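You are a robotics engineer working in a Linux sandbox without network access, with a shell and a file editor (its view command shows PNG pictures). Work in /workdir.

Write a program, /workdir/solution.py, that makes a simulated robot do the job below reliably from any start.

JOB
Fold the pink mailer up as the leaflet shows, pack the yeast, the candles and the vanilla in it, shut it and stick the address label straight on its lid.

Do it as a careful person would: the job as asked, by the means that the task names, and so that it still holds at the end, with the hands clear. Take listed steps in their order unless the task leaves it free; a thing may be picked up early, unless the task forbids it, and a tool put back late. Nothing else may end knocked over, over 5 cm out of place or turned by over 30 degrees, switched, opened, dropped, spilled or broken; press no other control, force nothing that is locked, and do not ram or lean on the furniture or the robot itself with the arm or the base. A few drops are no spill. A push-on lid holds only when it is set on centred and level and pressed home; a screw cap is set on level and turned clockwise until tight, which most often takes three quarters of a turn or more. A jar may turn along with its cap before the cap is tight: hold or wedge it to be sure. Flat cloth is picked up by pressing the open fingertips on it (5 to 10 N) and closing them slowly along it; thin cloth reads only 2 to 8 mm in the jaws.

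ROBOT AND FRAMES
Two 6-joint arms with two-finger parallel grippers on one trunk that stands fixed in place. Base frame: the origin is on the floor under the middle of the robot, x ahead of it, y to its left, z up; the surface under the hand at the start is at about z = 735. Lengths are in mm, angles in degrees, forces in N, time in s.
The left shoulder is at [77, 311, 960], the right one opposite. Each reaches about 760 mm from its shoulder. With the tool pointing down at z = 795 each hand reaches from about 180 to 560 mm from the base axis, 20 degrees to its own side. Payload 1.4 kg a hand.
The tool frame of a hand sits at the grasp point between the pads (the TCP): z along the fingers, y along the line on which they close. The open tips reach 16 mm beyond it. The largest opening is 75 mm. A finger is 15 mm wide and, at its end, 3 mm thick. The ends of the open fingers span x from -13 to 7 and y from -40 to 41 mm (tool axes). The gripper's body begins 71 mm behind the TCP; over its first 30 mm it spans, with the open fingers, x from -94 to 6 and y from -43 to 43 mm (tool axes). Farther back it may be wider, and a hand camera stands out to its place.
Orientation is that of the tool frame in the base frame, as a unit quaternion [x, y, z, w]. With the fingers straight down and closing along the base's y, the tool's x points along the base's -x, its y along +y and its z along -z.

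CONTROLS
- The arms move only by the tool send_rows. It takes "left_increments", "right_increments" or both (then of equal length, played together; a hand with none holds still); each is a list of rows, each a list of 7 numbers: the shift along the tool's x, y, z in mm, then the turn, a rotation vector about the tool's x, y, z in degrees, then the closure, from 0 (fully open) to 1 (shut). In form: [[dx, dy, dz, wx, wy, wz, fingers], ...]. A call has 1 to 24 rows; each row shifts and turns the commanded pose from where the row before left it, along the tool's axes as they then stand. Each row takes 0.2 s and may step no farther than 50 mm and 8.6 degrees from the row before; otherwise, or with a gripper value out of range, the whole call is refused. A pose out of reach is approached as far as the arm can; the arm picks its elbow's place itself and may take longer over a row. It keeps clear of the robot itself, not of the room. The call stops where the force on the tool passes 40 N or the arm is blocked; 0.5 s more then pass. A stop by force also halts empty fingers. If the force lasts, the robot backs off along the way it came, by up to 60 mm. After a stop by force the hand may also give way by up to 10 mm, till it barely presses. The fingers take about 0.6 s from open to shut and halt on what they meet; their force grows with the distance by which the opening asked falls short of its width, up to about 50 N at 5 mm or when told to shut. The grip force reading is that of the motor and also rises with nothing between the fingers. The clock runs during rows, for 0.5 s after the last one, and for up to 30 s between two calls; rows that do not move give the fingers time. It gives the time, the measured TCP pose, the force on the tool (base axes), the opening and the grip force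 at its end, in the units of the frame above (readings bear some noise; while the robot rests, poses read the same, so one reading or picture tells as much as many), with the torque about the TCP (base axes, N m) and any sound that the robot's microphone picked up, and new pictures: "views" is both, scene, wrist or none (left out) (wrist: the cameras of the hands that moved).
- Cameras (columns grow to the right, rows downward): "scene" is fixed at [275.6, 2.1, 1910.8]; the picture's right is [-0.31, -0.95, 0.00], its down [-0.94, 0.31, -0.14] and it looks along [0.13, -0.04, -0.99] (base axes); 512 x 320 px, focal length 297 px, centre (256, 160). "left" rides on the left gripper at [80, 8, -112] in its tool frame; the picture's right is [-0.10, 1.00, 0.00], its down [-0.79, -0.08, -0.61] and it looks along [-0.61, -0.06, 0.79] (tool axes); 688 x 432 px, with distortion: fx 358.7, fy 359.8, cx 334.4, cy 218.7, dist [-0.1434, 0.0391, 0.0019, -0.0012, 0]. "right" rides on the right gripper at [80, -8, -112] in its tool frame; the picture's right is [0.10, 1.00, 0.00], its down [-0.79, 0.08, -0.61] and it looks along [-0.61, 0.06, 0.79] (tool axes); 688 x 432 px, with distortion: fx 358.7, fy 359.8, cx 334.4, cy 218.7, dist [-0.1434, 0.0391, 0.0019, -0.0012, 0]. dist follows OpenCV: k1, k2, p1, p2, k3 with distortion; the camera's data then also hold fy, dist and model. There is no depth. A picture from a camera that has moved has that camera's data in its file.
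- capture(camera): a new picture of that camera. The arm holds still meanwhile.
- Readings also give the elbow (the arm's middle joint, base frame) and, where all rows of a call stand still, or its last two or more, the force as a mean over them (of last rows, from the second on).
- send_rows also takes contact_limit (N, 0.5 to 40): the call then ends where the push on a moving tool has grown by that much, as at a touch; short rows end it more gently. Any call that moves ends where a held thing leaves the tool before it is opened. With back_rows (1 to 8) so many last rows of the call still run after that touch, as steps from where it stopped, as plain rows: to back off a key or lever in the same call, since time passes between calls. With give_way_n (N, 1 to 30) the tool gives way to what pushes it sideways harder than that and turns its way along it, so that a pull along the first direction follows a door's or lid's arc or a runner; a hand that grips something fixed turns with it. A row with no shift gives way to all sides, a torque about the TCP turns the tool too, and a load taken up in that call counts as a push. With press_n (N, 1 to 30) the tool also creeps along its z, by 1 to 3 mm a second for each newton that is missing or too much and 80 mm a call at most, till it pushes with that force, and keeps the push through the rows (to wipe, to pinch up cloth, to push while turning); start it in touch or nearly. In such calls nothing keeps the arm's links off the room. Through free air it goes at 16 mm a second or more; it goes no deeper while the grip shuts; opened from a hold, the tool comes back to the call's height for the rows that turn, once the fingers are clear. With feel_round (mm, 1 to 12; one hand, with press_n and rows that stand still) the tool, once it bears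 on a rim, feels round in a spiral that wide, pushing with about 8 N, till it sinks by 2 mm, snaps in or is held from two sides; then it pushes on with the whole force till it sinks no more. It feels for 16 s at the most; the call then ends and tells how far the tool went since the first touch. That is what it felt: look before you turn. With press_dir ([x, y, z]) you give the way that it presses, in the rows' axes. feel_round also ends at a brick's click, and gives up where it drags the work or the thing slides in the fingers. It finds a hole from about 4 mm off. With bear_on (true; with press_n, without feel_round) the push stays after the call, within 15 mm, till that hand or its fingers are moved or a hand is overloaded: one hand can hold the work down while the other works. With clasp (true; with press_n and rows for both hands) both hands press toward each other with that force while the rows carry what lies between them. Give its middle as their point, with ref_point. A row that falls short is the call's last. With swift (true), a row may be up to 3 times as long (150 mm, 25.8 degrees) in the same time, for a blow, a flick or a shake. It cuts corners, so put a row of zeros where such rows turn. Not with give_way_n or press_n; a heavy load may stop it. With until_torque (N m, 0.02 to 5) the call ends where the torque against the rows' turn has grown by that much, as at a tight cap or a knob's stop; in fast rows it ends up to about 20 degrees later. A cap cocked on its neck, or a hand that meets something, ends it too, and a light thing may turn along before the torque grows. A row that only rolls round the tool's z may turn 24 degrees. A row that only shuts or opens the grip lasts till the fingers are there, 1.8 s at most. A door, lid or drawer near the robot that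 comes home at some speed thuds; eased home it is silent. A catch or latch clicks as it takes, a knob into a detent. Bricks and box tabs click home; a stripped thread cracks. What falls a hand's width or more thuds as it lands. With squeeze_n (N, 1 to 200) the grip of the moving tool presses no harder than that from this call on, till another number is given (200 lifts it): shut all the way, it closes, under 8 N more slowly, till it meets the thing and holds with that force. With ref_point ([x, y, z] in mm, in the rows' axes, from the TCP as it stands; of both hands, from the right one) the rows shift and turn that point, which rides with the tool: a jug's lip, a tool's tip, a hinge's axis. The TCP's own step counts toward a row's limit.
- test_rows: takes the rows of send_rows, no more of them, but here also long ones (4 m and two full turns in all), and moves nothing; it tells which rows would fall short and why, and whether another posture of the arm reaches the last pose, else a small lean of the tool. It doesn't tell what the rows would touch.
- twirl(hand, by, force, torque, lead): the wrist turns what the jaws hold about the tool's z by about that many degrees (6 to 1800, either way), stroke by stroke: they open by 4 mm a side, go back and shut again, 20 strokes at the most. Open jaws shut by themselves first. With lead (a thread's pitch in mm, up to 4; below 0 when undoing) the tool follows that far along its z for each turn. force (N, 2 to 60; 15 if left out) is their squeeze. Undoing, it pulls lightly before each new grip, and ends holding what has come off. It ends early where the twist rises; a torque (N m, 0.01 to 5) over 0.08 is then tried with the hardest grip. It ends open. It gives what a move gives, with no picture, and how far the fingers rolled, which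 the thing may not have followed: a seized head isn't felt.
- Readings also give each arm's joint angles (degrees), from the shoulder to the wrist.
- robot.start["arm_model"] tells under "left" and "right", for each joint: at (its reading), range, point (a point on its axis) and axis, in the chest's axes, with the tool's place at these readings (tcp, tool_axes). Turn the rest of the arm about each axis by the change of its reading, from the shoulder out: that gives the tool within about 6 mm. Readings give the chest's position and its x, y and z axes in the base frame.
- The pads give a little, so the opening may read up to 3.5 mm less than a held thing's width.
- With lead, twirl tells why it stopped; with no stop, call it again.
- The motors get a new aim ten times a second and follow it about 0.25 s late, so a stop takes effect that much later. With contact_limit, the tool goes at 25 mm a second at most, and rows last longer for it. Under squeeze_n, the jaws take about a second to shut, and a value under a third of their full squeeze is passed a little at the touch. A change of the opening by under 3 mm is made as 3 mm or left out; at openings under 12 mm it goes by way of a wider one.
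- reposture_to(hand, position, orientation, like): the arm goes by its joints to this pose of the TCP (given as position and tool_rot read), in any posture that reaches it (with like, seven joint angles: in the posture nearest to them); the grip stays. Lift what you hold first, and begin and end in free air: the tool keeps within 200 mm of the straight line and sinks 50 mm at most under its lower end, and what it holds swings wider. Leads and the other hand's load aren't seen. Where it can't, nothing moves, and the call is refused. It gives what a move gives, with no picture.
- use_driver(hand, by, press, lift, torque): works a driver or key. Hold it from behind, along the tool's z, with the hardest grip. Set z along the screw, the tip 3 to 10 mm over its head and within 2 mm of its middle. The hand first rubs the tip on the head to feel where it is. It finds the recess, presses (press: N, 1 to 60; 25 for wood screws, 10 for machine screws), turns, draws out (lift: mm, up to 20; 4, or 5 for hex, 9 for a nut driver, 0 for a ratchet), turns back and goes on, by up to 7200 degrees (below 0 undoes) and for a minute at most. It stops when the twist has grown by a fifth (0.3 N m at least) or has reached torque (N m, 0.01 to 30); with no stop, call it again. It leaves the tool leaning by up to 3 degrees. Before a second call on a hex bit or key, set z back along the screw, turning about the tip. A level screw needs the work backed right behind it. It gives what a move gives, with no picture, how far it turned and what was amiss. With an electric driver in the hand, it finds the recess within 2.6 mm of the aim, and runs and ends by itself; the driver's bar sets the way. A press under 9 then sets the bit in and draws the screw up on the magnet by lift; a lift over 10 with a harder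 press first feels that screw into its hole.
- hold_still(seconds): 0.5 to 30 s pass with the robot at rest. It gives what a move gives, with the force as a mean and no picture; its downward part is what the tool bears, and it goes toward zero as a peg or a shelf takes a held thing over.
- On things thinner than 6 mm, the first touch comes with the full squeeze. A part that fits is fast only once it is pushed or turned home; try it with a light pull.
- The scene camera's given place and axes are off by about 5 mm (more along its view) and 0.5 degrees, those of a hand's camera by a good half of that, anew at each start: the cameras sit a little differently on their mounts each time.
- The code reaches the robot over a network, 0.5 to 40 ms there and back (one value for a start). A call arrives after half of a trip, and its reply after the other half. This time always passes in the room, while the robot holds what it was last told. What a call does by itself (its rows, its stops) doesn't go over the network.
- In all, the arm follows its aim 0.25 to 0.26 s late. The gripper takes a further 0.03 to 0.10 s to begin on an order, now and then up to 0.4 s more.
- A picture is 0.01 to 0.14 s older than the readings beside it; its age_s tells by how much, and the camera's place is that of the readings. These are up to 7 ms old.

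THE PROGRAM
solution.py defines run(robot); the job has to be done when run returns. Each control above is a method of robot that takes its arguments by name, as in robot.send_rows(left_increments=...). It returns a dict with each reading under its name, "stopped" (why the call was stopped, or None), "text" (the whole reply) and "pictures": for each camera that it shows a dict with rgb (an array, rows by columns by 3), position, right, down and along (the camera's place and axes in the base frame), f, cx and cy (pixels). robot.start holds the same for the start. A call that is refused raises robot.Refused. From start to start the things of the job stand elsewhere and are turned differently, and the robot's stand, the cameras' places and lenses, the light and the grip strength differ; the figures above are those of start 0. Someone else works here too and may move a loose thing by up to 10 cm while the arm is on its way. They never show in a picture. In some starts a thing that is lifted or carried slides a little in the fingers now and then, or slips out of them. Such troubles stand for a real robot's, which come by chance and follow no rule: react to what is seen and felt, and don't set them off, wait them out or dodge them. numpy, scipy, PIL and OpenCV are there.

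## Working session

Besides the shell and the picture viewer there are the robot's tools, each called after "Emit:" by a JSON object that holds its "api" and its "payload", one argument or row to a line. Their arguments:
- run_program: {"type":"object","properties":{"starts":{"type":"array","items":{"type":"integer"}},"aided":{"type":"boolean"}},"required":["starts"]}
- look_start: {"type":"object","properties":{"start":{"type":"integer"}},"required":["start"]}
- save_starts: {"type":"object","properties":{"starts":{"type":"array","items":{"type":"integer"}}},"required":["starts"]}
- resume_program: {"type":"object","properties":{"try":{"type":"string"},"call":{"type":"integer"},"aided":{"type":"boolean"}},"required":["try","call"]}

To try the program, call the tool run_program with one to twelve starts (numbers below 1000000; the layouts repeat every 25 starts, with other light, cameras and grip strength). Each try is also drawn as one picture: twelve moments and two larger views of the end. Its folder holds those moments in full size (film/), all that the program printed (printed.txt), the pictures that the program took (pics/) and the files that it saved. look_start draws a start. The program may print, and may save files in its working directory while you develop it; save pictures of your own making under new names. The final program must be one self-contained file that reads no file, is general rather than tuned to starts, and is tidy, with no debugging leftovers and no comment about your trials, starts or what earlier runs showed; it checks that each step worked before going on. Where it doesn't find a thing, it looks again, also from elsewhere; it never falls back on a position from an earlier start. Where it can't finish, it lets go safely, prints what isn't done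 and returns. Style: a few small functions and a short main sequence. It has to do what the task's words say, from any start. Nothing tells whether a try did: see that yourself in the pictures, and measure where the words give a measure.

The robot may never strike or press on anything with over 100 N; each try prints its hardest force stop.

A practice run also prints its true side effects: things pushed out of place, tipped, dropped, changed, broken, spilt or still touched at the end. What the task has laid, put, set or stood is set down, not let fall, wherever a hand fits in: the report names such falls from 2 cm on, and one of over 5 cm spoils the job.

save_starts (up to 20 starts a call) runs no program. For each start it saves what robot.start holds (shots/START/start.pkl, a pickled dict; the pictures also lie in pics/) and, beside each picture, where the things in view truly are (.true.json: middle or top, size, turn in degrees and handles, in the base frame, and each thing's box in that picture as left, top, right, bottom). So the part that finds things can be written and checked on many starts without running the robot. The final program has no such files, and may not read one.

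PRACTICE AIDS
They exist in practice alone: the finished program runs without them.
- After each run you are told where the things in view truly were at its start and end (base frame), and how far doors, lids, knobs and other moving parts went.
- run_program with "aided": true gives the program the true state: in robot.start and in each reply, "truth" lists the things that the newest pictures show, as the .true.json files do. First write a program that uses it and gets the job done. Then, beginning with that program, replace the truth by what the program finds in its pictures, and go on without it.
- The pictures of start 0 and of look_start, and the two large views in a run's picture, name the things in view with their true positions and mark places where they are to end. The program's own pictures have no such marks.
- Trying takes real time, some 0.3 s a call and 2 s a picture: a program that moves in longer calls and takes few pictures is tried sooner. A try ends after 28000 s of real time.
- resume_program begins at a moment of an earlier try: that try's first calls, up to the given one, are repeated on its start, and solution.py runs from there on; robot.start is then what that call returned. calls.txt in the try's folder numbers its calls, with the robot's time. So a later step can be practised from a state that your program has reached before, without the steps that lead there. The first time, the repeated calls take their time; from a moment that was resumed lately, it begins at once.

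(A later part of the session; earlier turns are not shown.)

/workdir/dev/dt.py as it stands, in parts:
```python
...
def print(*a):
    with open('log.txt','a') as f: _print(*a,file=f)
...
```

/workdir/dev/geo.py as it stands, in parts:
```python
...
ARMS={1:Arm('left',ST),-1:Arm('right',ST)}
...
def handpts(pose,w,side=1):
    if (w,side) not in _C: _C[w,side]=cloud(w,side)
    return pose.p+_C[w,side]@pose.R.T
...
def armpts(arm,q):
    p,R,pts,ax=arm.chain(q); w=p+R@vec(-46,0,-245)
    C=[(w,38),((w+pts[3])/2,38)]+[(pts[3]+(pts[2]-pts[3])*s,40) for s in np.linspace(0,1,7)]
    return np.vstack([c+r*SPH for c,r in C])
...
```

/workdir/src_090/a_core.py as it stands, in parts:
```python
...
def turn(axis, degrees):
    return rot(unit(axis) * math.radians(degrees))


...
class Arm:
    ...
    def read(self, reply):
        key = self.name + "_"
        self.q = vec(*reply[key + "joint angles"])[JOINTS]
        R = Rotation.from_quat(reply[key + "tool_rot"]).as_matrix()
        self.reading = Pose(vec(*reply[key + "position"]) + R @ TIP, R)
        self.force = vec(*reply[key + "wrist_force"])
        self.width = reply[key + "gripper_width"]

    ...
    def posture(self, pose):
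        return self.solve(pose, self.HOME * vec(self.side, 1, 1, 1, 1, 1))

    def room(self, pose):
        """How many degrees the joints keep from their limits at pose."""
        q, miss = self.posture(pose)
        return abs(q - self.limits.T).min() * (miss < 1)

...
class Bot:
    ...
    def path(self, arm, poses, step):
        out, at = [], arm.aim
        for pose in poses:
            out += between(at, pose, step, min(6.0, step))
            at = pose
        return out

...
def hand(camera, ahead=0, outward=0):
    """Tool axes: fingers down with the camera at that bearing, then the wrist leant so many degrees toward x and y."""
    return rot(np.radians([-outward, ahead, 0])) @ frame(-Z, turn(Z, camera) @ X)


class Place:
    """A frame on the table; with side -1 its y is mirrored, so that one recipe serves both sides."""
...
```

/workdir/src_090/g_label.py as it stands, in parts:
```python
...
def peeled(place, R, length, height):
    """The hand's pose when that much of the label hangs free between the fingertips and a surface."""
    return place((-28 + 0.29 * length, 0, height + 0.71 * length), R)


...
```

```bash
cd /workdir && for s in 30 31 33 34 36 40 41 43 44 46 47 48; do echo "=== $s"; sed -n '/== lift the lid/,/== push/p' runs/090_start$s/log.txt | grep -E 'pinched|begun|rolled' | sed 's/ M[0-9].*t\([0-9]*\) / t\1 /; s/  #[0-9]* //' | cut -c1-100 | paste - - - | sed 's/\t/ | /g; s/tip //g'; done
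```

```text
=== 30
pinched r 58,117,6 err -2,1,3 F -3,1,25 w 63.4 t0 Li=22 Ri=21 | begun r 60,114,6 err -2,-2,3 F 2,-1,22 w 63.4 t0 B=4 Li=22 Ri=21 | rolled r 61,119,2 err -2,3,-1 F -5,1,30 w 61.6 t0 B=51 Li=22 Ri=21 eRB=8
=== 31
pinched r 56,118,7 err -3,2,4 F -4,1,27 w 66.6 t0 Li=22 Ri=22 | begun r 57,117,7 err -3,1,4 F 1,-0,24 w 66.4 t0 B=4 Li=22 Ri=22 | rolled r 58,121,-0 err -3,5,-3 F -1,1,24 w 55.2 t1 Li=21 Ri=22
pinched r 55,118,7 err -7,2,4 F -1,-0,30 w 64.5 t0 Li=21 Ri=22 | begun r 57,118,7 err -6,2,4 F 1,-1,24 w 64.5 t0 B=4 Li=21 Ri=22 | rolled r 59,122,3 err -5,6,-0 F -4,0,28 w 61.3 t0 B=53 Li=21 Ri=22 eRB=3
=== 33
pinched r 54,117,7 err -5,1,4 F -0,0,28 w 66.8 t0 Li=22 Ri=22 | begun r 55,115,7 err -5,-1,4 F 1,-1,25 w 66.8 t0 B=4 Li=22 Ri=22 eRB=2 | rolled r 56,117,0 err -4,1,-3 F -2,1,25 w 54.4 t1 B=3 Li=22 Ri=22
pinched r 54,115,7 err -7,-1,4 F -2,1,26 w 63.0 t2 B=3 Li=22 Ri=22 | begun r 57,115,7 err -7,-1,4 F 0,1,25 w 63.0 t0 B=4 Li=22 Ri=22 | rolled r 59,120,3 err -6,4,0 F -3,-0,28 w 61.4 t0 B=52 Li=22 Ri=22
=== 34
pinched r 57,116,4 err -3,0,1 F -1,-1,25 w 67.3 t0 Li=21 Ri=22 | begun r 58,115,5 err -2,-1,2 F 2,-1,21 w 66.9 t0 B=4 Li=21 Ri=22 eRB=2 | rolled r 60,113,-0 err -1,-3,-3 F 1,-1,23 w 61.6 t0 B=50 Li=21 Ri=22 eRB=8
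=== 36
pinched l 66,116,5 err 7,-0,2 F -5,0,25 w 59.5 t0 Li=22 Ri=22 | begun l 69,113,5 err 5,-3,2 F 1,-1,22 w 55.2 t0 Li=22 Ri=22 | rolled l 70,112,4 err 6,-4,1 F 1,1,22 w 55.9 t0 Li=22 Ri=22
pinched l 56,115,5 err -6,-1,2 F -1,1,27 w 62.5 t0 Li=22 Ri=22 | begun l 60,114,5 err -5,-1,2 F 2,-0,25 w 61.6 t0 B=3 Li=22 Ri=22 | rolled l 60,117,1 err -5,1,-2 F -3,1,29 w 61.3 t0 B=52 Li=22 Ri=22
=== 40
pinched r 55,117,9 err -4,1,6 F -3,-1,27 w 64.8 t0 Li=22 Ri=22 | begun r 58,117,9 err -4,1,6 F -0,0,25 w 64.4 t0 B=4 Li=22 Ri=22 | rolled r 59,120,3 err -2,4,-0 F -1,0,24 w 55.3 t0 Li=22 Ri=22
pinched r 56,117,9 err -5,1,6 F -3,0,27 w 62.6 t0 Li=22 Ri=22 | begun r 59,117,8 err -5,1,5 F -0,-1,26 w 62.3 t0 B=3 Li=22 Ri=22 eRB=2 | rolled r 61,122,5 err -4,6,2 F -5,0,30 w 61.2 t0 B=51 Li=22 Ri=22 eRB=7
=== 41
pinched l 59,117,5 err -1,1,2 F -2,0,24 w 65.4 t0 Li=22 Ri=22 | begun l 61,115,6 err -0,-1,3 F 2,-2,22 w 63.1 t0 B=4 Li=22 Ri=22 | rolled l 61,116,0 err -1,-0,-3 F -3,-1,26 w 61.6 t0 B=50 Li=22 Ri=22 eLB=6
=== 43
pinched l 55,118,7 err -4,2,4 F -2,1,28 w 66.5 t0 Li=22 Ri=21 | begun l 57,116,7 err -4,0,4 F 1,-1,24 w 66.5 t0 B=4 Li=22 Ri=21 eLB=3 | rolled l 56,119,0 err -5,3,-3 F -1,-1,24 w 56.2 t0 Li=22 Ri=21
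pinched l 56,117,6 err -5,1,3 F -0,-1,28 w 60.0 t0 Li=22 Ri=21 | begun l 61,115,7 err -5,-1,4 F 1,-2,26 w 60.0 t0 B=3 Li=22 Ri=21 | rolled l 60,119,1 err -6,3,-2 F -5,-0,29 w 55.0 t0 Li=22 Ri=21
pinched l 53,117,7 err -4,1,4 F -4,2,26 w 68.5 t0 Li=22 Ri=21 | begun l 53,117,7 err -3,1,4 F -0,-1,24 w 68.2 t0 B=4 Li=22 Ri=21 eLB=3 | rolled l 53,120,-1 err -3,4,-4 F -2,-3,24 w 54.5 t0 Li=22 Ri=21
pinched l 72,115,7 err 10,-1,4 F -6,1,25 w 55.5 t1 Li=22 Ri=21 | begun l 79,113,7 err 10,-3,4 F 2,-0,22 w 55.8 t1 Li=22 Ri=21 | rolled l 79,113,6 err 10,-3,3 F 1,1,23 w 54.2 t1 Li=22 Ri=21
pinched l 52,116,6 err -6,0,3 F 0,-1,29 w 68.0 t0 Li=22 Ri=21 | begun l 53,117,7 err -5,1,4 F 1,-2,24 w 68.0 t0 B=3 Li=22 Ri=21 | rolled l 52,119,-1 err -7,3,-4 F -2,-1,24 w 54.0 t0 Li=22 Ri=21
pinched l 69,118,7 err 4,2,4 F -5,1,26 w 57.2 t1 Li=22 Ri=21 | begun l 75,116,7 err 4,-0,4 F 1,-0,23 w 57.2 t1 Li=22 Ri=21 | rolled l 74,118,3 err 3,2,0 F -1,-0,25 w 55.8 t1 Li=22 Ri=21
=== 44
pinched r 57,118,6 err -3,2,3 F 1,0,28 w 66.0 t0 Li=22 Ri=22 | begun r 59,116,6 err -2,0,3 F 1,-1,24 w 65.6 t0 B=4 Li=22 Ri=22 | rolled r 62,119,1 err 1,3,-2 F 2,1,23 w 61.5 t0 B=51 Li=22 Ri=22 eRB=8
=== 46
pinched l 65,118,1 err 5,2,-2 F -1,-1,22 w 56.5 t0 Li=22 Ri=22 | begun l 67,117,1 err 1,1,-2 F 3,-2,20 w 56.1 t0 Li=22 Ri=22 | rolled l 62,114,-2 err -4,-2,-5 F 0,-2,22 w 55.0 t0 Li=22 Ri=22
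pinched l 59,116,1 err -2,0,-2 F 3,-2,24 w 67.5 t0 Li=22 Ri=22 | begun l 59,115,2 err -4,-1,-1 F 3,-3,21 w 67.5 t0 B=3 Li=22 Ri=22 | rolled l 52,112,-6 err -10,-4,-9 F -1,-3,23 w 55.0 t0 Li=22 Ri=22
pinched l 58,118,1 err 2,2,-2 F -1,-1,24 w 58.3 t1 Li=22 Ri=22 | begun l 59,117,1 err -3,1,-2 F 3,-1,20 w 56.8 t0 Li=22 Ri=22 | rolled l 56,113,-3 err -6,-3,-6 F 2,-4,22 w 55.7 t0 Li=22 Ri=22
pinched l 66,117,4 err 5,1,1 F -4,0,23 w 57.0 t1 Li=22 Ri=22 | begun l 68,116,1 err 0,0,-2 F 3,-2,20 w 57.0 t1 Li=22 Ri=22 | rolled l 62,113,-3 err -5,-3,-6 F -1,-2,22 w 55.9 t1 Li=22 Ri=22
pinched l 58,116,1 err -1,0,-2 F -1,-1,22 w 64.9 t0 Li=22 Ri=22 | begun l 55,116,1 err -6,0,-2 F 3,-3,20 w 58.3 t0 Li=22 Ri=22 | rolled l 51,112,-5 err -9,-4,-8 F -0,-4,22 w 57.0 t0 Li=22 Ri=22
pinched l 63,115,1 err -2,-1,-2 F 1,-0,23 w 64.9 t0 Li=22 Ri=22 | begun l 62,116,1 err -5,-0,-2 F 4,-2,22 w 64.7 t0 B=4 Li=22 Ri=22 | rolled l 58,113,-6 err -9,-3,-9 F -1,-2,24 w 61.6 t0 B=50 Li=22 Ri=22 eLB=8
=== 47
pinched r 57,115,4 err -2,-1,1 F 2,-0,26 w 65.4 t0 Li=22 Ri=20 | begun r 59,113,4 err -2,-3,1 F 2,-1,23 w 65.1 t0 B=4 Li=22 Ri=20 | rolled r 57,110,-1 err -4,-6,-4 F -2,-1,24 w 61.4 t0 B=51 Li=22 Ri=20 eRB=8
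=== 48
pinched r 58,116,7 err -2,0,4 F -1,0,29 w 65.3 t0 Li=21 Ri=22 | begun r 59,114,7 err -2,-2,4 F 1,-0,24 w 65.1 t0 B=4 Li=21 Ri=22 | rolled r 59,118,-0 err -2,2,-3 F -2,0,24 w 54.8 t0 Li=21 Ri=22
pinched r 57,117,7 err -5,1,4 F -0,-1,28 w 63.0 t0 Li=21 Ri=22 | begun r 60,115,7 err -5,-1,4 F 1,-1,23 w 63.0 t0 B=3 Li=21 Ri=22 | rolled r 60,119,3 err -4,3,-0 F -1,-0,27 w 61.5 t0 B=52 Li=21 Ri=22
```

```bash
cd /workdir && cat mk.sh rc.sh tmp/ed.py; sed -n 1,30p dev/dt.py; sed -n 46,200p dev/dt.py; for s in 43 46 31; do ./rc.sh 090_start$s "lift the lid"; done
```

```text
#!/bin/sh
# mk.sh "devrun arguments" [extra dev file]
cat src/a_core.py src/b_blank.py src/c_see.py src/c2_look.py src/d_fold.py src/d2_set.py src/e_pack.py src/f_lid.py src/g_label.py src/h_main.py dev/dt.py $2 > solution.py
printf '\n\ndef run(robot):\n    devrun(robot,%s)\n' "$1" >> solution.py
#!/bin/sh
# rc.sh RUN "step" : the call from which to resume that step
python3 - "$1" "$2" <<'P'
import pickle,sys
t=pickle.load(open('/workdir/runs/%s/points.pkl'%sys.argv[1],'rb'))[sys.argv[2]]['t']
L=[l.split() for l in open('/workdir/runs/%s/calls.txt'%sys.argv[1])]
i=min((k for k in range(len(L)) if L[k][3]!='capture'),key=lambda k:abs(float(L[k][1])-t))
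while i+1<len(L) and L[i+1][3]=='capture': i+=1
print(t,*L[i])
P
def sub(f,a,b,n=1):
    f='/workdir/'+(f if '/' in f else 'src/'+f+'.py'); s=open(f).read(); assert s.count(a)>=1,(f,a); open(f,'w').write(s.replace(a,b) if n==0 else s.replace(a,b,n))
def func(f,name,new):
    import re
    f='/workdir/src/'+f+'.py'; s=open(f).read(); m=re.search(r'^def %s\(.*?(?=^\n\n\S|\Z)'%name,s,re.S|re.M); assert m,name
    open(f,'w').write(s[:m.start()]+new.lstrip('\n')+s[m.end():])


np.set_printoptions(precision=1, suppress=True, linewidth=200)
import pickle,time,traceback,glob
LONG={'front':'front wall','back':'back wall','lid':'lid','flap':'tuck flap'}; ABBR={'front':'F','back':'B','lid':'lid','flap':'flap'}
for s_,w_ in((1,'left'),(-1,'right')):
    for k_,l_,a_ in(('front ear','front ear','e%sF'),('back ear','back ear','e%sB'),('wing','lid wing','w%s'),('outer','outer wall','%so'),('top','wall top','%st'),('inner','inner wall','%si')):
        LONG[k_,s_]=w_+' '+l_; ABBR[k_,s_]=a_%w_[0].upper()
SHORT={'pink mailer '+LONG[k]:ABBR[k] for k in LONG}
D=dict(calls=0,T={},age={},off=(np.zeros(2),np.zeros(2),0.),truth=False,looks=0,table=None,verbose=True)
_print=print
def print(*a):
    with open('log.txt','a') as f: _print(*a,file=f)
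def ang(n):
    t=D['T'].get('pink mailer '+LONG[n]); return t['now'] if t else 0.
def toworld(x,y,h):
    a,b,d=D['off']; return np.r_[b+(turn(Z,d)@vec(x-a[0],y-a[1],0))[:2],wrap(h+d)]
def truebox(raw=False):
    T,A=D['T'],D['age']; l,r='pink mailer left wall top','pink mailer right wall top'
    if A.get('pink mailer',-1)>=min(A.get(l,-1),A.get(r,-1)): t=T['pink mailer']; v=(*t['centre'][:2],t['yaw']+90)
    else: l,r=vec(*T[l]['pivot']),vec(*T[r]['pivot']); v=(*(l+r)[:2]/2,math.degrees(math.atan2(r[0]-l[0],l[1]-r[1])))
    return vec(*v) if raw else toworld(*v)
def tr(b):
    o=[]; done=all(ang((k,s))>80 for k in('top',) for s in(1,-1))
    for t in b.last.get('truth') or []:
        if 'now' in t and abs(t['now'])>1.9 and not(done and 86<t['now']<94 and ('wall' in t['name'] or 'ear' in t['name'])): o.append('%s=%.0f'%(SHORT.get(t['name'],t['name']),t['now']))
    return ' '.join(['M%.0f,%.0f y%.0f t%s'%(*truebox(),D['T'].get('pink mailer',{}).get('tilt'))]+sorted(o)) if D['T'] else ''
def show(b,arm,F,tag='',aim=None):
    i=lambda v:','.join('%.0f'%x for x in v)
    print('  #%d'%D['calls'],tag,arm.name[0],'tip',i(F.local(arm.pose.p)),'err',i(F.local(arm.pose.p)-F.local((aim or arm.aim).p)),'F',i(F.axes.T@arm.force),'w',arm.width,tr(b))
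    print('  #%d'%D['calls'],tag,'tip',P.local(arm.pose.p),'F',arm.force,'w',arm.width,P.local(vec(*w[:2],t['centre'][2])),'yaw %.1f'%wrap(w[2]-P.heading),'tilt',t['tilt'],t['foot_top_z'])
KEEP=('q_aim','push','bias','lag','grip','point','cal','sent','q','reading','width','force','busy','adrift')
def armstate(a): return {k:(tuple(v) if isinstance(v,Pose) else v if np.isscalar(v) else v.copy()) for k in KEEP for v in[getattr(a,k)]}
def setarm(a,d): a.__dict__.update({k:Pose(*v) if isinstance(v,tuple) else v for k,v in d.items()})
def things(t): return [t.box,t.label,t.feeder,*t.cartons.values()]
SEEN=[]
_see,_look,_adjust=see,look,adjust
def see(b,arm=None):
    v=_see(b,arm); p=dict(D['cap']['pictures'][arm.name if arm else 'scene']); p['rgb']=cv2.imencode('.png',np.asarray(p['rgb']))[1]
    SEEN.append((p,[armstate(a) for a in b.arms],arm.name if arm else None)); return v
def keep(b,name,box):
    t=D['T'].get('address label')
    pickle.dump((SEEN[-2:],box.state,t and (toworld(*t['centre'][:2],t['yaw']+90),t),name),open(name+'.pkl','wb'))
def adjust(arm,views,box):
    s=_adjust(arm,views,box); print('cal',arm.name,len(views),'%.2f'%s,arm.cal)
    if D['T']: t=truebox(True); D['off']=(t[:2],box.state[:2].copy(),wrap(box.state[2]-t[2]))
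    return s
_crease=crease
def crease(*a):
    h=_crease(*a); print('  held',h); return h
def look(b,box,loose=()):
    SEEN.clear(); before=box.state.copy(); t0=time.time(); err=None
    try: _look(b,box,loose)
    except Failed as e: err=e
    D['looks']+=1; true=np.r_[truebox(),[ang(n) for n in FOLDS]] if D['T'] else None
    pickle.dump((SEEN,before,true,D['step'],loose),open('look%02d.pkl'%D['looks'],'wb'))
    if D['T']:
        d=wrap(box.state-true)
        print('#%d look%d'%(D['calls'],D['looks']),box.state[:3],'off',d[:3],' '.join('%s=%.0f%s'%(ABBR[n],t,'(%+.0f)'%e if abs(e)>2.5 else '') for n,t,e in zip(FOLDS,true[3:],d[3:]) if abs(t)>1.9 or abs(e)>2.5),err or '')
        if D['truth'] and D['step'] not in list(STEPS)[:3]: box.state=true; err=None
    else: print('#%d look%d'%(D['calls'],D['looks']),box.state,err or '')
    if err: raise err
    return box.place
def devrun(robot,resume=None,stop=None,truth=False,steps=None):
    class Shim: pass
    steps=steps or STEPS; s=Shim(); table=Table(); first=0; points={}
    if resume:
        run_=glob.glob('/workdir/runs/%s*'%resume)[0]; s.start=pickle.load(open(run_+'/start.pkl','rb')); points=pickle.load(open(run_+'/points.pkl','rb'))
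        name=min(points,key=lambda k:(round(abs(points[k]['t']-robot.start['time_s']),1),-points[k]['i'])); P=points[name]; print('resume',name,P['t'],robot.start['time_s'])
        first=list(steps).index(name); points={k:v for k,v in points.items() if v['i']<P['i']}
    else: s.start=robot.start
    pickle.dump(dict(s.start),open('start.pkl','wb')); b=Bot(s); note=b.note
    def rec(r):
        note(r)
        for t in r.get('truth') or []: D['T'][t['name']]=t; D['age'][t['name']]=D['calls']
        for l in r['text'].split('\n'):
            if 'out of reach' in l or l and not l.startswith(('left','right','time_s','chest','truth','stops so','picture','scene')): print('  #%d TEXT'%D['calls'],l.replace('approached as far as the arm can: ','')[:170])
    b.note=rec; rec({**robot.start,'text':''})
    if resume:
        for a,d in zip(b.arms,P['arms']): setarm(a,d)
        for t,v in zip(things(table),P['things']): t.state=v
        table.edge,table.station=P['table']; D.update(P['D'])
    class Count:
        Refused=getattr(robot,'Refused',Exception)
        def capture(s,camera):
            D['calls']+=1; D['cap']=r=robot.capture(camera=camera)
            for t in r.get('truth') or []: D['T'][t['name']]=t; D['age'][t['name']]=D['calls']
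            return r
        def __getattr__(s,n):
            D['calls']+=1; return getattr(robot,n)
    b.robot=Count(); D['truth']=truth; D['bot']=b; D['table']=table
    for i,(n,step) in list(enumerate(steps.items()))[first:]:
        D['step']=n
        points[n]=dict(i=i,t=b.last['time_s'],arms=[armstate(a) for a in b.arms],things=[t.state.copy() for t in things(table)],table=(table.edge,table.station),D=pickle.loads(pickle.dumps({k:D[k] for k in('calls','T','age','off','looks')})))
        pickle.dump(points,open('points.pkl','wb')); print('== %s  resume call %d  t=%.0f'%(n,D['calls']+1,b.last['time_s']))
        if n==stop: break
        try: step(b,table)
        except Failed as e:
            print('FAILED',n,'#%d'%D['calls'],e,[f.name for f in traceback.extract_tb(e.__traceback__)][1:],tr(b)); _print('FAILED',n,e); return
        if i==0:
            print('edge',table.edge,'station',table.station)
            for c in things(table)[3:]+[table.label]: cart(b,c,'found')
    print('END t=%.0f'%b.last['time_s'],tr(b))
396.7 281 396.8 s capture
403.3 286 403.4 s capture
401.5 269 401.6 s capture
```

```bash
cd /workdir && sed -n '/== shut the lid/,$p' runs/090_start30/log.txt | cut -c1-170 | head -30; grep -E 'wing left|put ' runs/090_start30/log.txt | cut -c1-170; echo; sed -n '/== stick on/,$p' runs/090_start48/log.txt | cut -c1-200
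```

```text
== shut the lid  resume call 789  t=1210
  #791 w 70 r tip 91,27,201 err -2,2,-4 F 1,-0,1 w 69.8 M431,-47 y1 t0 flap=68 lid=-10 wL=86 wR=79
  #792 w 60 r tip 56,25,193 err -1,0,1 F 5,0,1 w 59.4 M432,-47 y1 t0 flap=79 lid=-4 wL=86 wR=79
  #793 w 53 r tip 38,25,178 err 1,-0,0 F 3,-0,1 w 53.6 M432,-47 y1 t0 flap=94 wL=86 wR=79
  #794 w 44 r tip 32,26,173 err 5,1,5 F -1,-1,2 w 45.0 M431,-47 y1 t0 flap=102 lid=4 wL=86 wR=79
  #795 w 45 r tip 7,25,157 err -0,0,4 F 2,1,4 w 45.0 M431,-47 y1 t0 flap=108 lid=20 wL=86 wR=79
  #796 w 45 r tip 8,24,147 err 14,-1,9 F 2,2,6 w 45.0 M431,-47 y1 t0 flap=124 lid=20 wL=86 wR=79
  #797 w 46 r tip 7,23,137 err 23,-2,16 F 4,1,7 w 45.4 M431,-47 y1 t0 flap=134 lid=20 wL=86 wR=79
trouble: the lid did not follow the fingers
#808 look26 [419.9 -55.9  -4.4] off [-0.7 -0.2 -0.4] F=90 B=91 lid=4(-19) flap=75(-37) eLF=90 eLB=90 wL=86(+4) Lo=90 Lt=90 Li=89 eRF=90 eRB=90 wR=79(+11) Ro=90 Rt=92 Ri=8
  #811 w 70 r tip 96,27,208 err -1,2,2 F 3,0,0 w 69.8 M421,-56 y-4 t0 flap=75 lid=4 wL=86 wR=79
  #812 w 60 r tip 59,26,188 err -2,1,-6 F 2,-0,1 w 60.8 M421,-56 y-4 t0 flap=75 lid=4 wL=86 wR=79
  #813 w 53 r tip 45,28,181 err 4,3,2 F 1,1,1 w 52.6 M421,-56 y-4 t0 flap=80 lid=10 wL=86 wR=79
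  #814 w 44 r tip 31,28,172 err 1,3,4 F 0,-0,3 w 43.6 M421,-56 y-4 t0 flap=97 lid=15 wL=86 wR=79
  #815 w 45 r tip 9,26,155 err 2,1,2 F 3,0,4 w 43.9 M420,-55 y-4 t0 flap=113 lid=20 wL=86 wR=79
  #816 w 45 r tip 7,25,149 err 14,0,11 F 3,2,6 w 43.9 M419,-55 y-5 t0 flap=123 lid=20 wL=86 wR=79
  #817 w 46 r tip 7,23,139 err 22,-2,17 F 4,1,7 w 44.6 M417,-55 y-5 t0 flap=133 lid=20 wL=86 wR=79
trouble: the lid did not follow the fingers
#828 look27 [406.1 -60.6  -9.7] off [ 0.5 -0.9  0.2] F=90 B=91 lid=5(-20) flap=77(-39) eLF=90 eLB=90 wL=86(+4) Lo=90 Lt=90 Li=89 eRF=90 eRB=90 wR=79(+11) Ro=90 Rt=92 Ri=8
  #831 w 70 r tip 97,24,206 err -2,-1,1 F 3,0,0 w 69.8 M406,-60 y-10 t0 flap=77 lid=5 wL=86 wR=79
  #832 w 60 r tip 60,23,189 err -2,-2,-4 F 3,0,0 w 60.8 M406,-60 y-10 t0 flap=77 lid=5 wL=86 wR=79
  #833 w 53 r tip 43,24,183 err 2,-1,3 F 2,1,0 w 53.6 M406,-60 y-10 t0 flap=80 lid=9 wL=86 wR=79
  #834 w 44 r tip 33,25,173 err 2,0,4 F 1,-0,3 w 44.6 M406,-60 y-10 t0 flap=99 lid=13 wL=86 wR=79
  #835 w 45 r tip 9,25,156 err 1,-0,3 F 4,1,2 w 44.6 M406,-60 y-10 t0 flap=112 lid=20 wL=86 wR=78
  #836 w 45 r tip 7,23,149 err 13,-2,11 F 4,1,6 w 44.6 M405,-60 y-10 t0 flap=122 lid=20 wL=86 wR=78
  #837 w 46 r tip 2,18,137 err 17,-7,16 F 4,1,8 w 45.0 M398,-56 y-10 t0 flap=134 lid=20 wL=86 wR=78
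trouble: the lid did not follow the fingers
#848 look28 [387.5 -59.3 -13.3] off [0.9 0.5 0.6] F=90 B=91 lid=5 flap=79(-41) eLF=90 eLB=90 wL=86(+4) Lo=90 Lt=90 Li=89 eRF=90 eRB=90 wR=78(+12) Ro=90 Rt=92 Ri=88 
  #851 w 70 r tip 43,26,194 err 1,1,1 F -3,-1,0 w 69.8 M387,-60 y-14 t0 flap=79 lid=5 wL=86 wR=78
  #852 w 60 r tip 16,26,181 err 0,1,3 F 3,-1,-1 w 59.0 M387,-60 y-14 t0 flap=88 lid=8 wL=86 wR=78
  #98 put yeast est [556.4 275.  -77.1] off [ 79.1 -15.6] -77.5 z 745.0 tilt 0 w 56.5 inbox [ 47.8 322.2] 10
  #115 put candles est [576.7 148.2  -6.5] off [   0.5 -142.2] -6.9 z 744.0 tilt 0 w 48.2 inbox [145.4 338.4] 10
  #645 put yeast est [471.4 292.4   1. ] off [ 31.9 285.1] -0.0 z 748.0 tilt 0 w 55.4 inbox [ 5.9 50.9] 0
  #663 put candles est [567.3 292.2   0.1] off [119.7 393.9] -0.9 z 747.0 tilt 0 w 48.2 inbox [ 12.  -58.2] 0
  #681 put vanilla est [392.  373.9  80.4] off [-48.6 426.6] 79.4 z 747.0 tilt 0 w 52.2 inbox [ 5.8 -9.1] 0
  #742 wing left l tip 55,163,138 err -4,1,-8 F 1,-1,-2 w 62.3 M436,-45 y1 t0 wL=86
  #775 wing left r tip 59,162,146 err 1,0,-0 F -3,-0,-0 w 62.3 M434,-45 y1 t0 wL=86 wR=79

== stick on the label  resume call 904  t=1385
  #906 label address label est [ 571.6 -506.6   20.4] off [-1.9 -2.2] 0.1 z 810.0 tilt 0 w 75.0 inbox [ -85.4 -479.4] -3
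skew [0. 0. 0.]
  #910 at tip [-27.6   0.8  74. ] F [-0.9  0.8  0.8] w 30.0 [ 2.5  1.4 75. ] yaw -0.1 tilt 0 [809.0, 811.0]
  #911 shut tip [-23.1   0.9  83.8] F [ 1.2 -0.1  0.6] w 0.4 [ 6.6  0.9 85. ] yaw -0.1 tilt 0 [810.0, 829.0]
  #912 peel tip [-12.8  -0.1 103.9] F [ 0.3  0.3 -1.2] w 0.4 [14.5 -0.9 95. ] yaw -1.1 tilt 25 [810.0, 849.0]
  #913 peeled tip [  7.6   0.2 147.5] F [-0.3 -1.1 -0.4] w 0.4 [ 26.9   1.  126. ] yaw -0.1 tilt 49 [829.0, 893.0]
  #917 over tip [  0.1  -0.8 142.8] F [ 1.4 -0.4 -1.5] w 0.4 [ 21.1   0.2 120. ] yaw -0.8 tilt 49 [822.0, 887.0]
hanging [ 0.4 -3.   0.6] [90.5 50.  -0.3]
  #923 laid tip [-27.3  -4.3  86.6] F [0.  0.  1.1] w 0.4 [ 4.9 -3.3 84. ] yaw 0.5 tilt 6 [806.0, 831.0]
FAILED stick on the label #927 the left hand came down on something ['label_box', 'stick_label', 'land'] M466,-29 y23 t0 flap=88 lid=91 wL=89 wR=89
```

```bash
cd /workdir && for r in 090 086; do for d in runs/${r}_start*; do echo -n "$d: "; sed -n '/== fold the left wing/,/== turn the box/p' $d/log.txt | grep -E 'pinched| w 70 ' | sed -E 's/.*(pinched|w 70) (.) tip ([^ ]*) err [^ ]* F [^ ]* w ([0-9.]*).* t[0-9]+ (.*)/\2 \3 w\4 \5/; s/(flap|Lt|Li|B)=[0-9]* //g' | head -4 | tr '\n' '|'; echo; done; done 2>&1 | grep -v ': $'; grep -n "shut = \|grip=1 - .. / 75, squeeze_n=25\|squeeze_n=25" src_086/f_lid.py; for d in runs/090_start*; do grep 'put ' $d/log.txt | tail -3 | sed -E 's/.*put ([a-z]*).*z ([0-9.]*) tilt ([0-9]*).*inbox/\1 \2 t\3/' | tr '\n' '|'; echo; done
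```

```text
runs/090_start30: l 57,38,112 w24.5 lid=-11 wL=157|r 59,41,114 w23.4 lid=-9 wR=157|r 91,27,201 w69.8 lid=-10 wL=86 wR=79|r 96,27,208 w69.8 lid=4 wL=86 wR=79|
runs/090_start31: l 60,41,112 w22.9 lid=-8 wL=158|r 59,43,113 w22.9 lid=-9 wR=156|r 94,26,204 w69.9 lid=-12 wL=89 wR=81|
runs/090_start33: l 58,41,115 w23.0 F=91 Ri=88 Ro=90 Rt=91 eLlid=-9 wL=158|r 60,45,115 w22.9 F=90 Lo=90 Rt=91 eLeRlid=-11 wR=156|r 99,26,210 w69.8 Ri=88 Ro=90 Rt=91 eRlid=-15 wL=87 wR=87|
runs/090_start34: l 60,40,117 w23.6 lid=-10 wL=158|r 59,46,113 w23.9 lid=-9 wR=155|l 95,25,209 w69.5 lid=-14 wL=89 wR=87|
runs/090_start36: l 60,42,117 w23.4 lid=-10 wL=157|r 58,43,113 w24.0 lid=-10 wR=156|l 95,24,197 w70.0 lid=-14 wL=88 wR=87|
runs/090_start40: l 57,42,113 w23.4 lid=-9 wL=157|r 58,43,114 w23.4 lid=-9 wR=156|r 99,23,211 w70.0 lid=-14 wL=88 wR=85|
runs/090_start41: l 60,40,116 w23.6 lid=-9 wL=158|
runs/090_start44: l 58,40,113 w23.5 lid=-9 wL=158|r 57,41,115 w23.1 lid=-9 wR=157|r 93,27,203 w70.0 lid=-12 wL=85 wR=85|
runs/090_start46: l 64,41,113 w24.2 lid=-6 wL=155|
runs/090_start47: l 57,40,112 w23.6 lid=-10 wL=157|r 59,42,115 w23.6 lid=-8 wR=156|r 95,26,208 w69.8 lid=-13 wL=88 wR=87|
runs/090_start48: l 58,41,113 w23.7 lid=-9 wL=157|r 59,43,114 w24.4 lid=-9 wR=155|r 98,26,205 w69.9 lid=-14 wL=89 wR=88|
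runs/086_start10: l 59,41,113 w14.6 lid=-7 wL=168|r 61,41,115 w13.3 lid=-7 wR=168|r 92,26,203 w70.1 lid=-11 wL=87 wR=87|
runs/086_start12: l 60,40,115 w13.2 lid=-7 wL=169|r 59,41,114 w13.2 lid=-7 wR=168|r 96,26,208 w69.9 lid=-14 wL=87 wR=89|
runs/086_start14: l 59,39,114 w14.8 lid=-9 wL=168|r 59,41,114 w13.7 lid=-7 wR=168|r 100,28,202 w69.8 lid=-14 wL=94 wR=93|
runs/086_start2: l 58,39,113 w13.2 lid=-8 wL=169|r 58,41,114 w13.5 lid=-9 wR=168|r 102,29,203 w69.9 lid=-15 wL=92 wR=88|
runs/086_start24: l 59,39,114 w13.5 lid=-7 wL=169|r 58,41,112 w13.9 lid=-6 wR=167|r 93,25,211 w70.0 lid=-13 wL=93 wR=94|
runs/086_start3: l 60,42,117 w13.6 lid=-7 wL=168|r 59,44,116 w13.8 lid=-8 wR=166|r 99,26,207 w69.7 lid=-15 wL=95 wR=95|
18:    bot.jaws(arm, 0, rows=6, squeeze_n=25)
51:    shut = side(lid @ vec(178, 40, 8) + t, hand(261, 6, 44))
53:    bot.go(arm, shut, step=5, grip=1 - 15 / 75, squeeze_n=25)
yeast 748.0 t0 [ 5.9 50.9] 0|candles 747.0 t0 [ 12.  -58.2] 0|vanilla 747.0 t0 [ 5.8 -9.1] 0|
yeast 748.0 t0 [13.1 53.2] 0|candles 747.0 t0 [  3. -55.] -1|vanilla 747.0 t0 [10.1 -4.8] 0|
yeast 748.0 t0 [ 3.5 50.4] -1|candles 747.0 t0 [  3.9 -55.9] 0|vanilla 747.0 t0 [ 4.4 -5.7] 0|
yeast 748.0 t0 [11.2 50.4] 1|candles 747.0 t0 [  9.  -57.7] -1|vanilla 747.0 t0 [ 8.2 -4.7] 0|
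yeast 748.0 t0 [ 4.3 51.3] 0|candles 747.0 t0 [ 13.1 -58.4] 0|vanilla 747.0 t0 [ 5.3 -5.7] 0|
yeast 748.0 t0 [ 6.1 53.1] 0|candles 747.0 t0 [  1.9 -54. ] 1|vanilla 747.0 t0 [ 5.1 -3.9] 0|
yeast 748.0 t0 [12.3 52.7] -1|candles 747.0 t0 [  2.9 -54.9] -1|vanilla 747.0 t0 [11.2 -4.4] -1|
yeast 745.0 t0 [ 61.7 408.6] 8|vanilla 744.0 t0 [155. 420.] 7|candles 744.0 t0 [256.3 431.5] 8|
yeast 748.0 t0 [ 7.1 50.1] 0|candles 747.0 t0 [ 10.  -55.8] 0|vanilla 747.0 t0 [ 8.1 -6.9] 0|
yeast 748.0 t0 [16.5 52.6] 0|candles 747.0 t0 [  4.9 -55.8] 0|vanilla 747.0 t0 [ 8.6 -6.3] 0|
yeast 748.0 t0 [ 3.9 50.9] -1|candles 747.0 t0 [  4.  -55.1] -1|vanilla 747.0 t0 [ 2.9 -4.1] -1|
yeast 748.0 t0 [ 3. 52.] 0|candles 747.0 t0 [  7. -54.] 0|vanilla 747.0 t0 [ 9. -5.] -1|
```

```bash
cd /workdir && sed -n '/== fold the right wing/,/== shut/p' runs/090_start34/log.txt | cut -c1-150 | grep -v 'wing [0-9]' | head -30; grep -E '^== |station' runs/090_start34/log.txt | grep station; grep -E 'look[0-9]' runs/090_start34/log.txt | cut -c1-36 | tr '\n' ' '; grep '^cal' runs/090_start34/log.txt runs/090_start48/log.txt | cut -c1-200; sed -n 920,930p runs/090_start48/calls.txt
```

```text
== fold the right wing  resume call 810  t=1262
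  #814 clamped l tip -62,43,46 err -1,-2,-0 F -2,3,20 w 2.7 M409,45 y20 t0 lid=-12 wL=89
trouble: the right hand does not reach [601. -74. 854.]
#825 look28 [404.1  43.6  18.6] off [-0.8 -1.4  0.1] F=89 B=91 lid=-12 flap=67 eLF=90 eLB=90 wL=89 Lo=90 Lt=89 Li=90 eRF=90 eRB=90 wR=0(+4) Ro=90 Rt=9
  #831 clamped l tip -62,43,48 err -1,-2,2 F -1,1,18 w 2.7 M405,44 y18 t0 lid=-12 wL=89
trouble: the right hand does not reach [594. -80. 854.]
#842 look29 [400.4  43.7  17. ] off [-0.4 -0.4  0.4] F=89 B=91 lid=-12 flap=67 eLF=90 eLB=90 wL=89 Lo=90 Lt=89 Li=90 eRF=90 eRB=90 wR=0(+3) Ro=90 Rt=9
  #848 clamped l tip -61,43,47 err 0,-2,1 F -1,-4,13 w 2.7 M401,44 y17 t0 lid=-12 wL=89
trouble: the right hand does not reach [587. -85. 854.]
#859 look30 [397.5  45.   15.3] off [-0.4 -0.1  0.8] F=89 B=91 lid=-12 flap=67 eLF=90 eLB=90 wL=89 Lo=90 Lt=89 Li=90 eRF=90 eRB=90 Ro=90 Rt=91 Ri=88 
  #864 clamped l tip -60,44,47 err 1,-1,1 F -0,1,19 w 2.7 M400,47 y16 t0 lid=-12 wL=89
trouble: the right hand does not reach [580. -89. 854.]
#875 look31 [396.6  45.   13.7] off [-0.3 -0.1  0.1] F=89 B=90 lid=-13 flap=67 eLF=90 eLB=90 wL=89 Lo=90 Lt=89 Li=90 eRF=90 eRB=90 Ro=90 Rt=91 Ri=88 
  #881 clamped l tip -61,42,48 err 0,-3,2 F -1,3,22 w 2.7 M398,46 y13 t0 lid=-13 wL=89
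  #884 wing -22 r tip 128,122,115 err 9,-0,-8 F 7,1,-1 w 61.9 M398,46 y13 t0 wL=89
  #893 pinched r tip 59,46,113 err -3,6,-5 F -3,1,-0 w 23.9 M398,46 y13 t0 flap=67 lid=-9 wR=155
  #895 wing left r tip 55,170,140 err -4,9,-6 F -3,-1,0 w 61.9 M398,46 y13 t0 wL=89 wR=87
#908 look32 [395.7  44.6  12. ] off [ 0.8 -1.5  0.4] F=90 B=90 lid=-14 flap=67(-3) eLF=90 eLB=90 wL=89 Lo=90 Lt=89 Li=90 eRF=90 eRB=90 wR=87(+3) Ro=90
== shut the lid  resume call 909  t=1406
edge 232 station [372.9 -43.3   0. ]
#6 look1 [ 370.3 -181.9   14.3] off  #31 look2 [ 370.3 -181.9   14.3] off #65 look3 [ 370.3 -181.9   14.3] off #113 look4 [ 370.3 -181.9   14.3] of #133 look5 [370.5 -59.7   1.9] off [ #150 look6 [372.2 -46.7   0.6] off [ #184 look7 [372.1 -46.7   0.6] off [ #218 look8 [372.1 -46.7   0.6] off [ #237 look9 [371.  -44.3   0.6] off [ #255 look10 [370.4 -44.9   0.5] off  #296 look11 [371.  -44.3   2.9] off  #299 look12 [370.8 -44.4   3. ] off  #322 look13 [411.7 -44.2   0.6] off  #341 look14 [411.4 -45.3   0.5] off  #375 look15 [412.6 -44.7   1. ] off  #406 look16 [412.8 -45.8   1.3] off  #441 look17 [412.1 -46.9   1.4] off  #476 look18 [412.1 -46.7   1.3] off  #501 look19 [412.  -46.7   1.2] off  #526 look20 [412.7 -47.4   1.6] off  #581 look21 [417.7 -51.   -1.9] off  #638 look22 [421.2 -52.4  -1.7] off  #660 look23 [420.7 -53.   -1.6] off  #682 look24 [420.9 -53.   -1.6] off  #744 look25 [421.5 -51.4  -1.5] off  #775 look26 [420.5 -52.1  -1.5] off  #809 look27 [407.2  43.7  20.2] off  #825 look28 [404.1  43.6  18.6] off  #842 look29 [400.4  43.7  17. ] off  #859 look30 [397.5  45.   15.3] off  #875 look31 [396.6  45.   13.7] off  #908 look32 [395.7  44.6  12. ] off  #933 look33 [387.2  51.8  15.9] off  #940 look34 [387.1  50.7  15.5] off  #963 look35 [453.  -25.6  23.7] off  #1020 look36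 [450.3 -25.5  23.4] off runs/090_start34/log.txt:cal left 7 0.91 [-0.9 -1.1  1.3  1.2 -0.6 -1.8 -2.9 -3.9  0.6 -2.6  0.3  6.4 -0.1 -0.1 -0.1]
runs/090_start34/log.txt:cal right 10 0.85 [-0.2 -1.5  2.   1.6  0.  -2.5  4.8  1.3  2.4  2.1  1.3  3.8 -0.4  0.1 -0.2]
runs/090_start34/log.txt:cal left 10 0.88 [-1.1 -0.9  0.8  1.7 -1.  -1.9 -2.5 -3.7  1.4 -2.4  0.1  5.8 -0.2 -0.  -0.2]
runs/090_start34/log.txt:cal right 10 0.86 [-0.3 -1.2  1.2  2.3  0.1 -2.9  2.2  2.2  0.3  2.   1.6  3.6 -0.2  0.2 -0.1]
runs/090_start48/log.txt:cal left 8 0.89 [-0.7 -0.5  0.2  2.2 -1.1 -4.1 13.4 -3.1  0.8  0.6 -1.7  2.4  0.  -0.   0. ]
runs/090_start48/log.txt:cal right 11 0.89 [ 0.  -1.6  1.2 -2.1 -0.1  1.   3.6 -3.4  2.2  1.9 -0.1  3.3 -0.1 -0.1 -0.1]
runs/090_start48/log.txt:cal left 10 0.93 [-0.7 -1.4  0.5  2.6 -1.4 -4.2 14.9 -2.1 -4.   0.5 -1.9  2.3 -0.   0.1 -0. ]
runs/090_start48/log.txt:cal right 10 0.92 [ 0.1 -1.2  1.2 -2.3 -0.1  0.8  2.7 -3.7  3.   1.7  0.   3.1 -0.   0.  -0.1]
920 1418.8 s capture
921 1419.6 s send_rows
922 1420.5 s send_rows
923 1423.3 s send_rows
924 1426.8 s send_rows
925 1428.0 s send_rows
926 1428.9 s send_rows
927 1429.8 s send_rows
```

```bash
cd /workdir && ls runs/090_start48 runs/090_start48/film | head -60 | tr '\n' ' '; python3 -c "
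from PIL import Image
im=Image.open('runs/090_start48/film.png'); print(im.size)
w,h=im.size
im.crop((0,int(h*0.58),w,h)).save('tmp/a.png')"; grep -n "^def \|^[A-Z]* *=" dev/geo.py | cut -c1-150
```

```text
runs/090_start48: calls.txt film film.png held.pkl log.txt look01.pkl look02.pkl look03.pkl look04.pkl look05.pkl look06.pkl look07.pkl look08.pkl look09.pkl look10.pkl look11.pkl look12.pkl look13.pkl look14.pkl look15.pkl look16.pkl look17.pkl look18.pkl look19.pkl look20.pkl look21.pkl look22.pkl look23.pkl look24.pkl look25.pkl look26.pkl look27.pkl look28.pkl look29.pkl look30.pkl pics points.pkl printed.txt solution.py start.pkl  runs/090_start48/film: 00_0s.png 01_84s.png 02_135s.png 03_295s.png 04_461s.png 05_559s.png 06_747s.png 07_888s.png 08_1025s.png 09_1198s.png 10_1339s.png 11_1430s.png (1280, 1000)
4:ST=pickle.load(open('/workdir/shots/17/start.pkl','rb'))
5:ARMS={1:Arm('left',ST),-1:Arm('right',ST)}
6:def cloud(w,side=1):
21:def handpts(pose,w,side=1):
24:SPH=np.array([unit(d) for d in np.random.RandomState(1).randn(24,3)])
25:def armpts(arm,q):
29:def pdist(P,folds,name):
34:def ik(side,pose):
42:def report(tag,side,p,R,w,folds,base=(420,-30),skip=(),other=None,show=True,tipfree=10):
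53:def grip(folds,name,spot,az,cam,tilt=0):
56:def az(a): return (math.cos(math.radians(a)),math.sin(math.radians(a)))
57:def clear(p,R,w,folds,names,tipfree=12,tip=0):
60:def contact(folds,name,spot,off=5):
62:def feasible(p,R,bases):
67:def touch(folds,name,spot,R,w=0,tip=0):
73:def along(name,folds,keys,angles,side_bases,w=0,other=None,extra=None):
80:BOTH=[(1,(430,-30)),(-1,(430,-30))]
```

View /workdir/tmp/a.png

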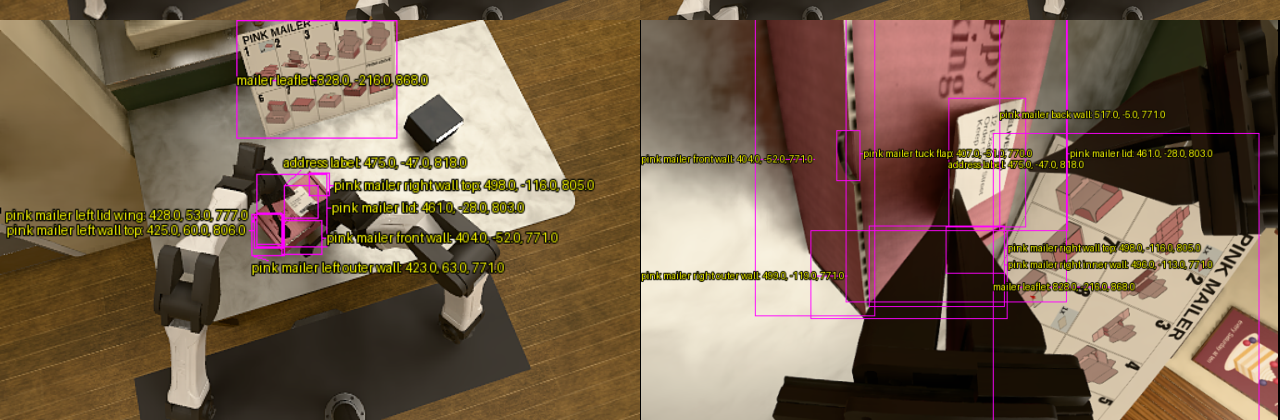

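```bash
cd /workdir && sed -n 1,28p dev/geo.py | cut -c1-220; cat > tmp/cl.py <<'E'
import sys; sys.path.insert(0,'/workdir/dev')
exec(open('/workdir/dev/geo.py').read())
exec(open('/workdir/src/g_label.py').read())
for y0 in (-50,20):
  spot=Place(464,y0,24)
  for D in ((170,-5,35),(170,5,35),(150,0,35),(130,0,30),(90,0,30),(110,0,30),(90,0,20),(90,-5,35),(150,5,40),(200,0,40)):
    out=[]
    for skew in (-16,0,8,24):
        R=turn(Z,skew)@hand(90,-45,0); pr=peeled(spot,R,18,72); A=handpts(pr,0,-1)
        A=np.vstack([A,armpts(ARMS[-1],ARMS[-1].posture(pr)[0])])
        d=[]
        for z in (72,90,110,150):
            pl=spot((28,0,z),hand(*D)); B=np.vstack([handpts(pl,0,1),armpts(ARMS[1],ARMS[1].posture(pl)[0])]); d.append(cdist(A,B).min())
        out.append('%.0f'%min(d))
    print(y0,D,out,'room',[round(ARMS[1].room(spot((x,0,z),hand(*D)))) for x,z in((36,72),(-37,72),(28,150))])
E
python3 tmp/cl.py
```

```text
import sys,pickle
exec(open('/workdir/src/a_core.py').read()+open('/workdir/src/b_blank.py').read())
np.set_printoptions(precision=1,suppress=True,linewidth=200)
ST=pickle.load(open('/workdir/shots/17/start.pkl','rb'))
ARMS={1:Arm('left',ST),-1:Arm('right',ST)}
def cloud(w,side=1):
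    P=[]
    for z in np.r_[0,2,5,np.arange(9,73,5)]:
        xs=np.interp(z,(0,21,44,57,63),(-6,-25,-50,-70,-96)); t=np.interp(z,(0,20,40,60),(3,8,17,26))
        for x in np.linspace(6,xs,int((6-xs)/9)+2):
            for s in(1,-1): P+=[(x,s*w/2,-z),(x,s*(w/2+t),-z)]
    n=len(P)
    for x in np.linspace(-90,6,9):
        for y in np.linspace(-45,45,8): P+=[(x,y,-74),(x,y,-95)]
    for z in range(100,230,12):
        for a in np.arange(12)*np.pi/6: P.append((-44+30*np.cos(a),30*np.sin(a),-z))
    for x in range(-10,70,8): P+=[(x,8*side+d,-135+e) for d,e in((7,0),(-7,0),(0,7),(0,-7))]
    for d in np.random.RandomState(0).randn(40,3): P.append(vec(82,8*side,-130)+16*unit(d))
    return np.array(P)-[2,0,0]
_C={}
def handpts(pose,w,side=1):
    if (w,side) not in _C: _C[w,side]=cloud(w,side)
    return pose.p+_C[w,side]@pose.R.T
SPH=np.array([unit(d) for d in np.random.RandomState(1).randn(24,3)])
def armpts(arm,q):
    p,R,pts,ax=arm.chain(q); w=p+R@vec(-46,0,-245)
    C=[(w,38),((w+pts[3])/2,38)]+[(pts[3]+(pts[2]-pts[3])*s,40) for s in np.linspace(0,1,7)]
    return np.vstack([c+r*SPH for c,r in C])
-50 (170, -5, 35) ['9', '32', '42', '40'] room [68, 64, 57]
-50 (170, 5, 35) ['25', '45', '44', '42'] room [56, 65, 46]
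-50 (150, 0, 35) ['27', '41', '42', '41'] room [59, 71, 49]
-50 (130, 0, 30) ['33', '36', '37', '39'] room [49, 62, 37]
-50 (90, 0, 30) ['24', '26', '23', '15'] room [53, 62, 39]
-50 (110, 0, 30) ['31', '35', '36', '37'] room [50, 61, 38]
-50 (90, 0, 20) ['25', '27', '19', '5'] room [27, 43, 3]
-50 (90, -5, 35) ['18', '19', '16', '10'] room [67, 75, 55]
-50 (150, 5, 40) ['38', '43', '43', '41'] room [60, 64, 53]
-50 (200, 0, 40) ['28', '42', '44', '42'] room [41, 35, 41]
20 (170, -5, 35) ['9', '32', '42', '40'] room [68, 68, 58]
20 (170, 5, 35) ['25', '45', '44', '42'] room [59, 62, 46]
20 (150, 0, 35) ['27', '41', '42', '41'] room [64, 67, 51]
20 (130, 0, 30) ['33', '36', '37', '39'] room [56, 66, 42]
20 (90, 0, 30) ['24', '26', '23', '15'] room [58, 67, 44]
20 (110, 0, 30) ['31', '35', '36', '37'] room [56, 66, 43]
20 (90, 0, 20) ['25', '27', '19', '5'] room [41, 51, 27]
20 (90, -5, 35) ['18', '19', '16', '10'] room [71, 69, 58]
20 (150, 5, 40) ['38', '43', '43', '41'] room [56, 59, 53]
20 (200, 0, 40) ['28', '42', '44', '42'] room [49, 42, 49]
```

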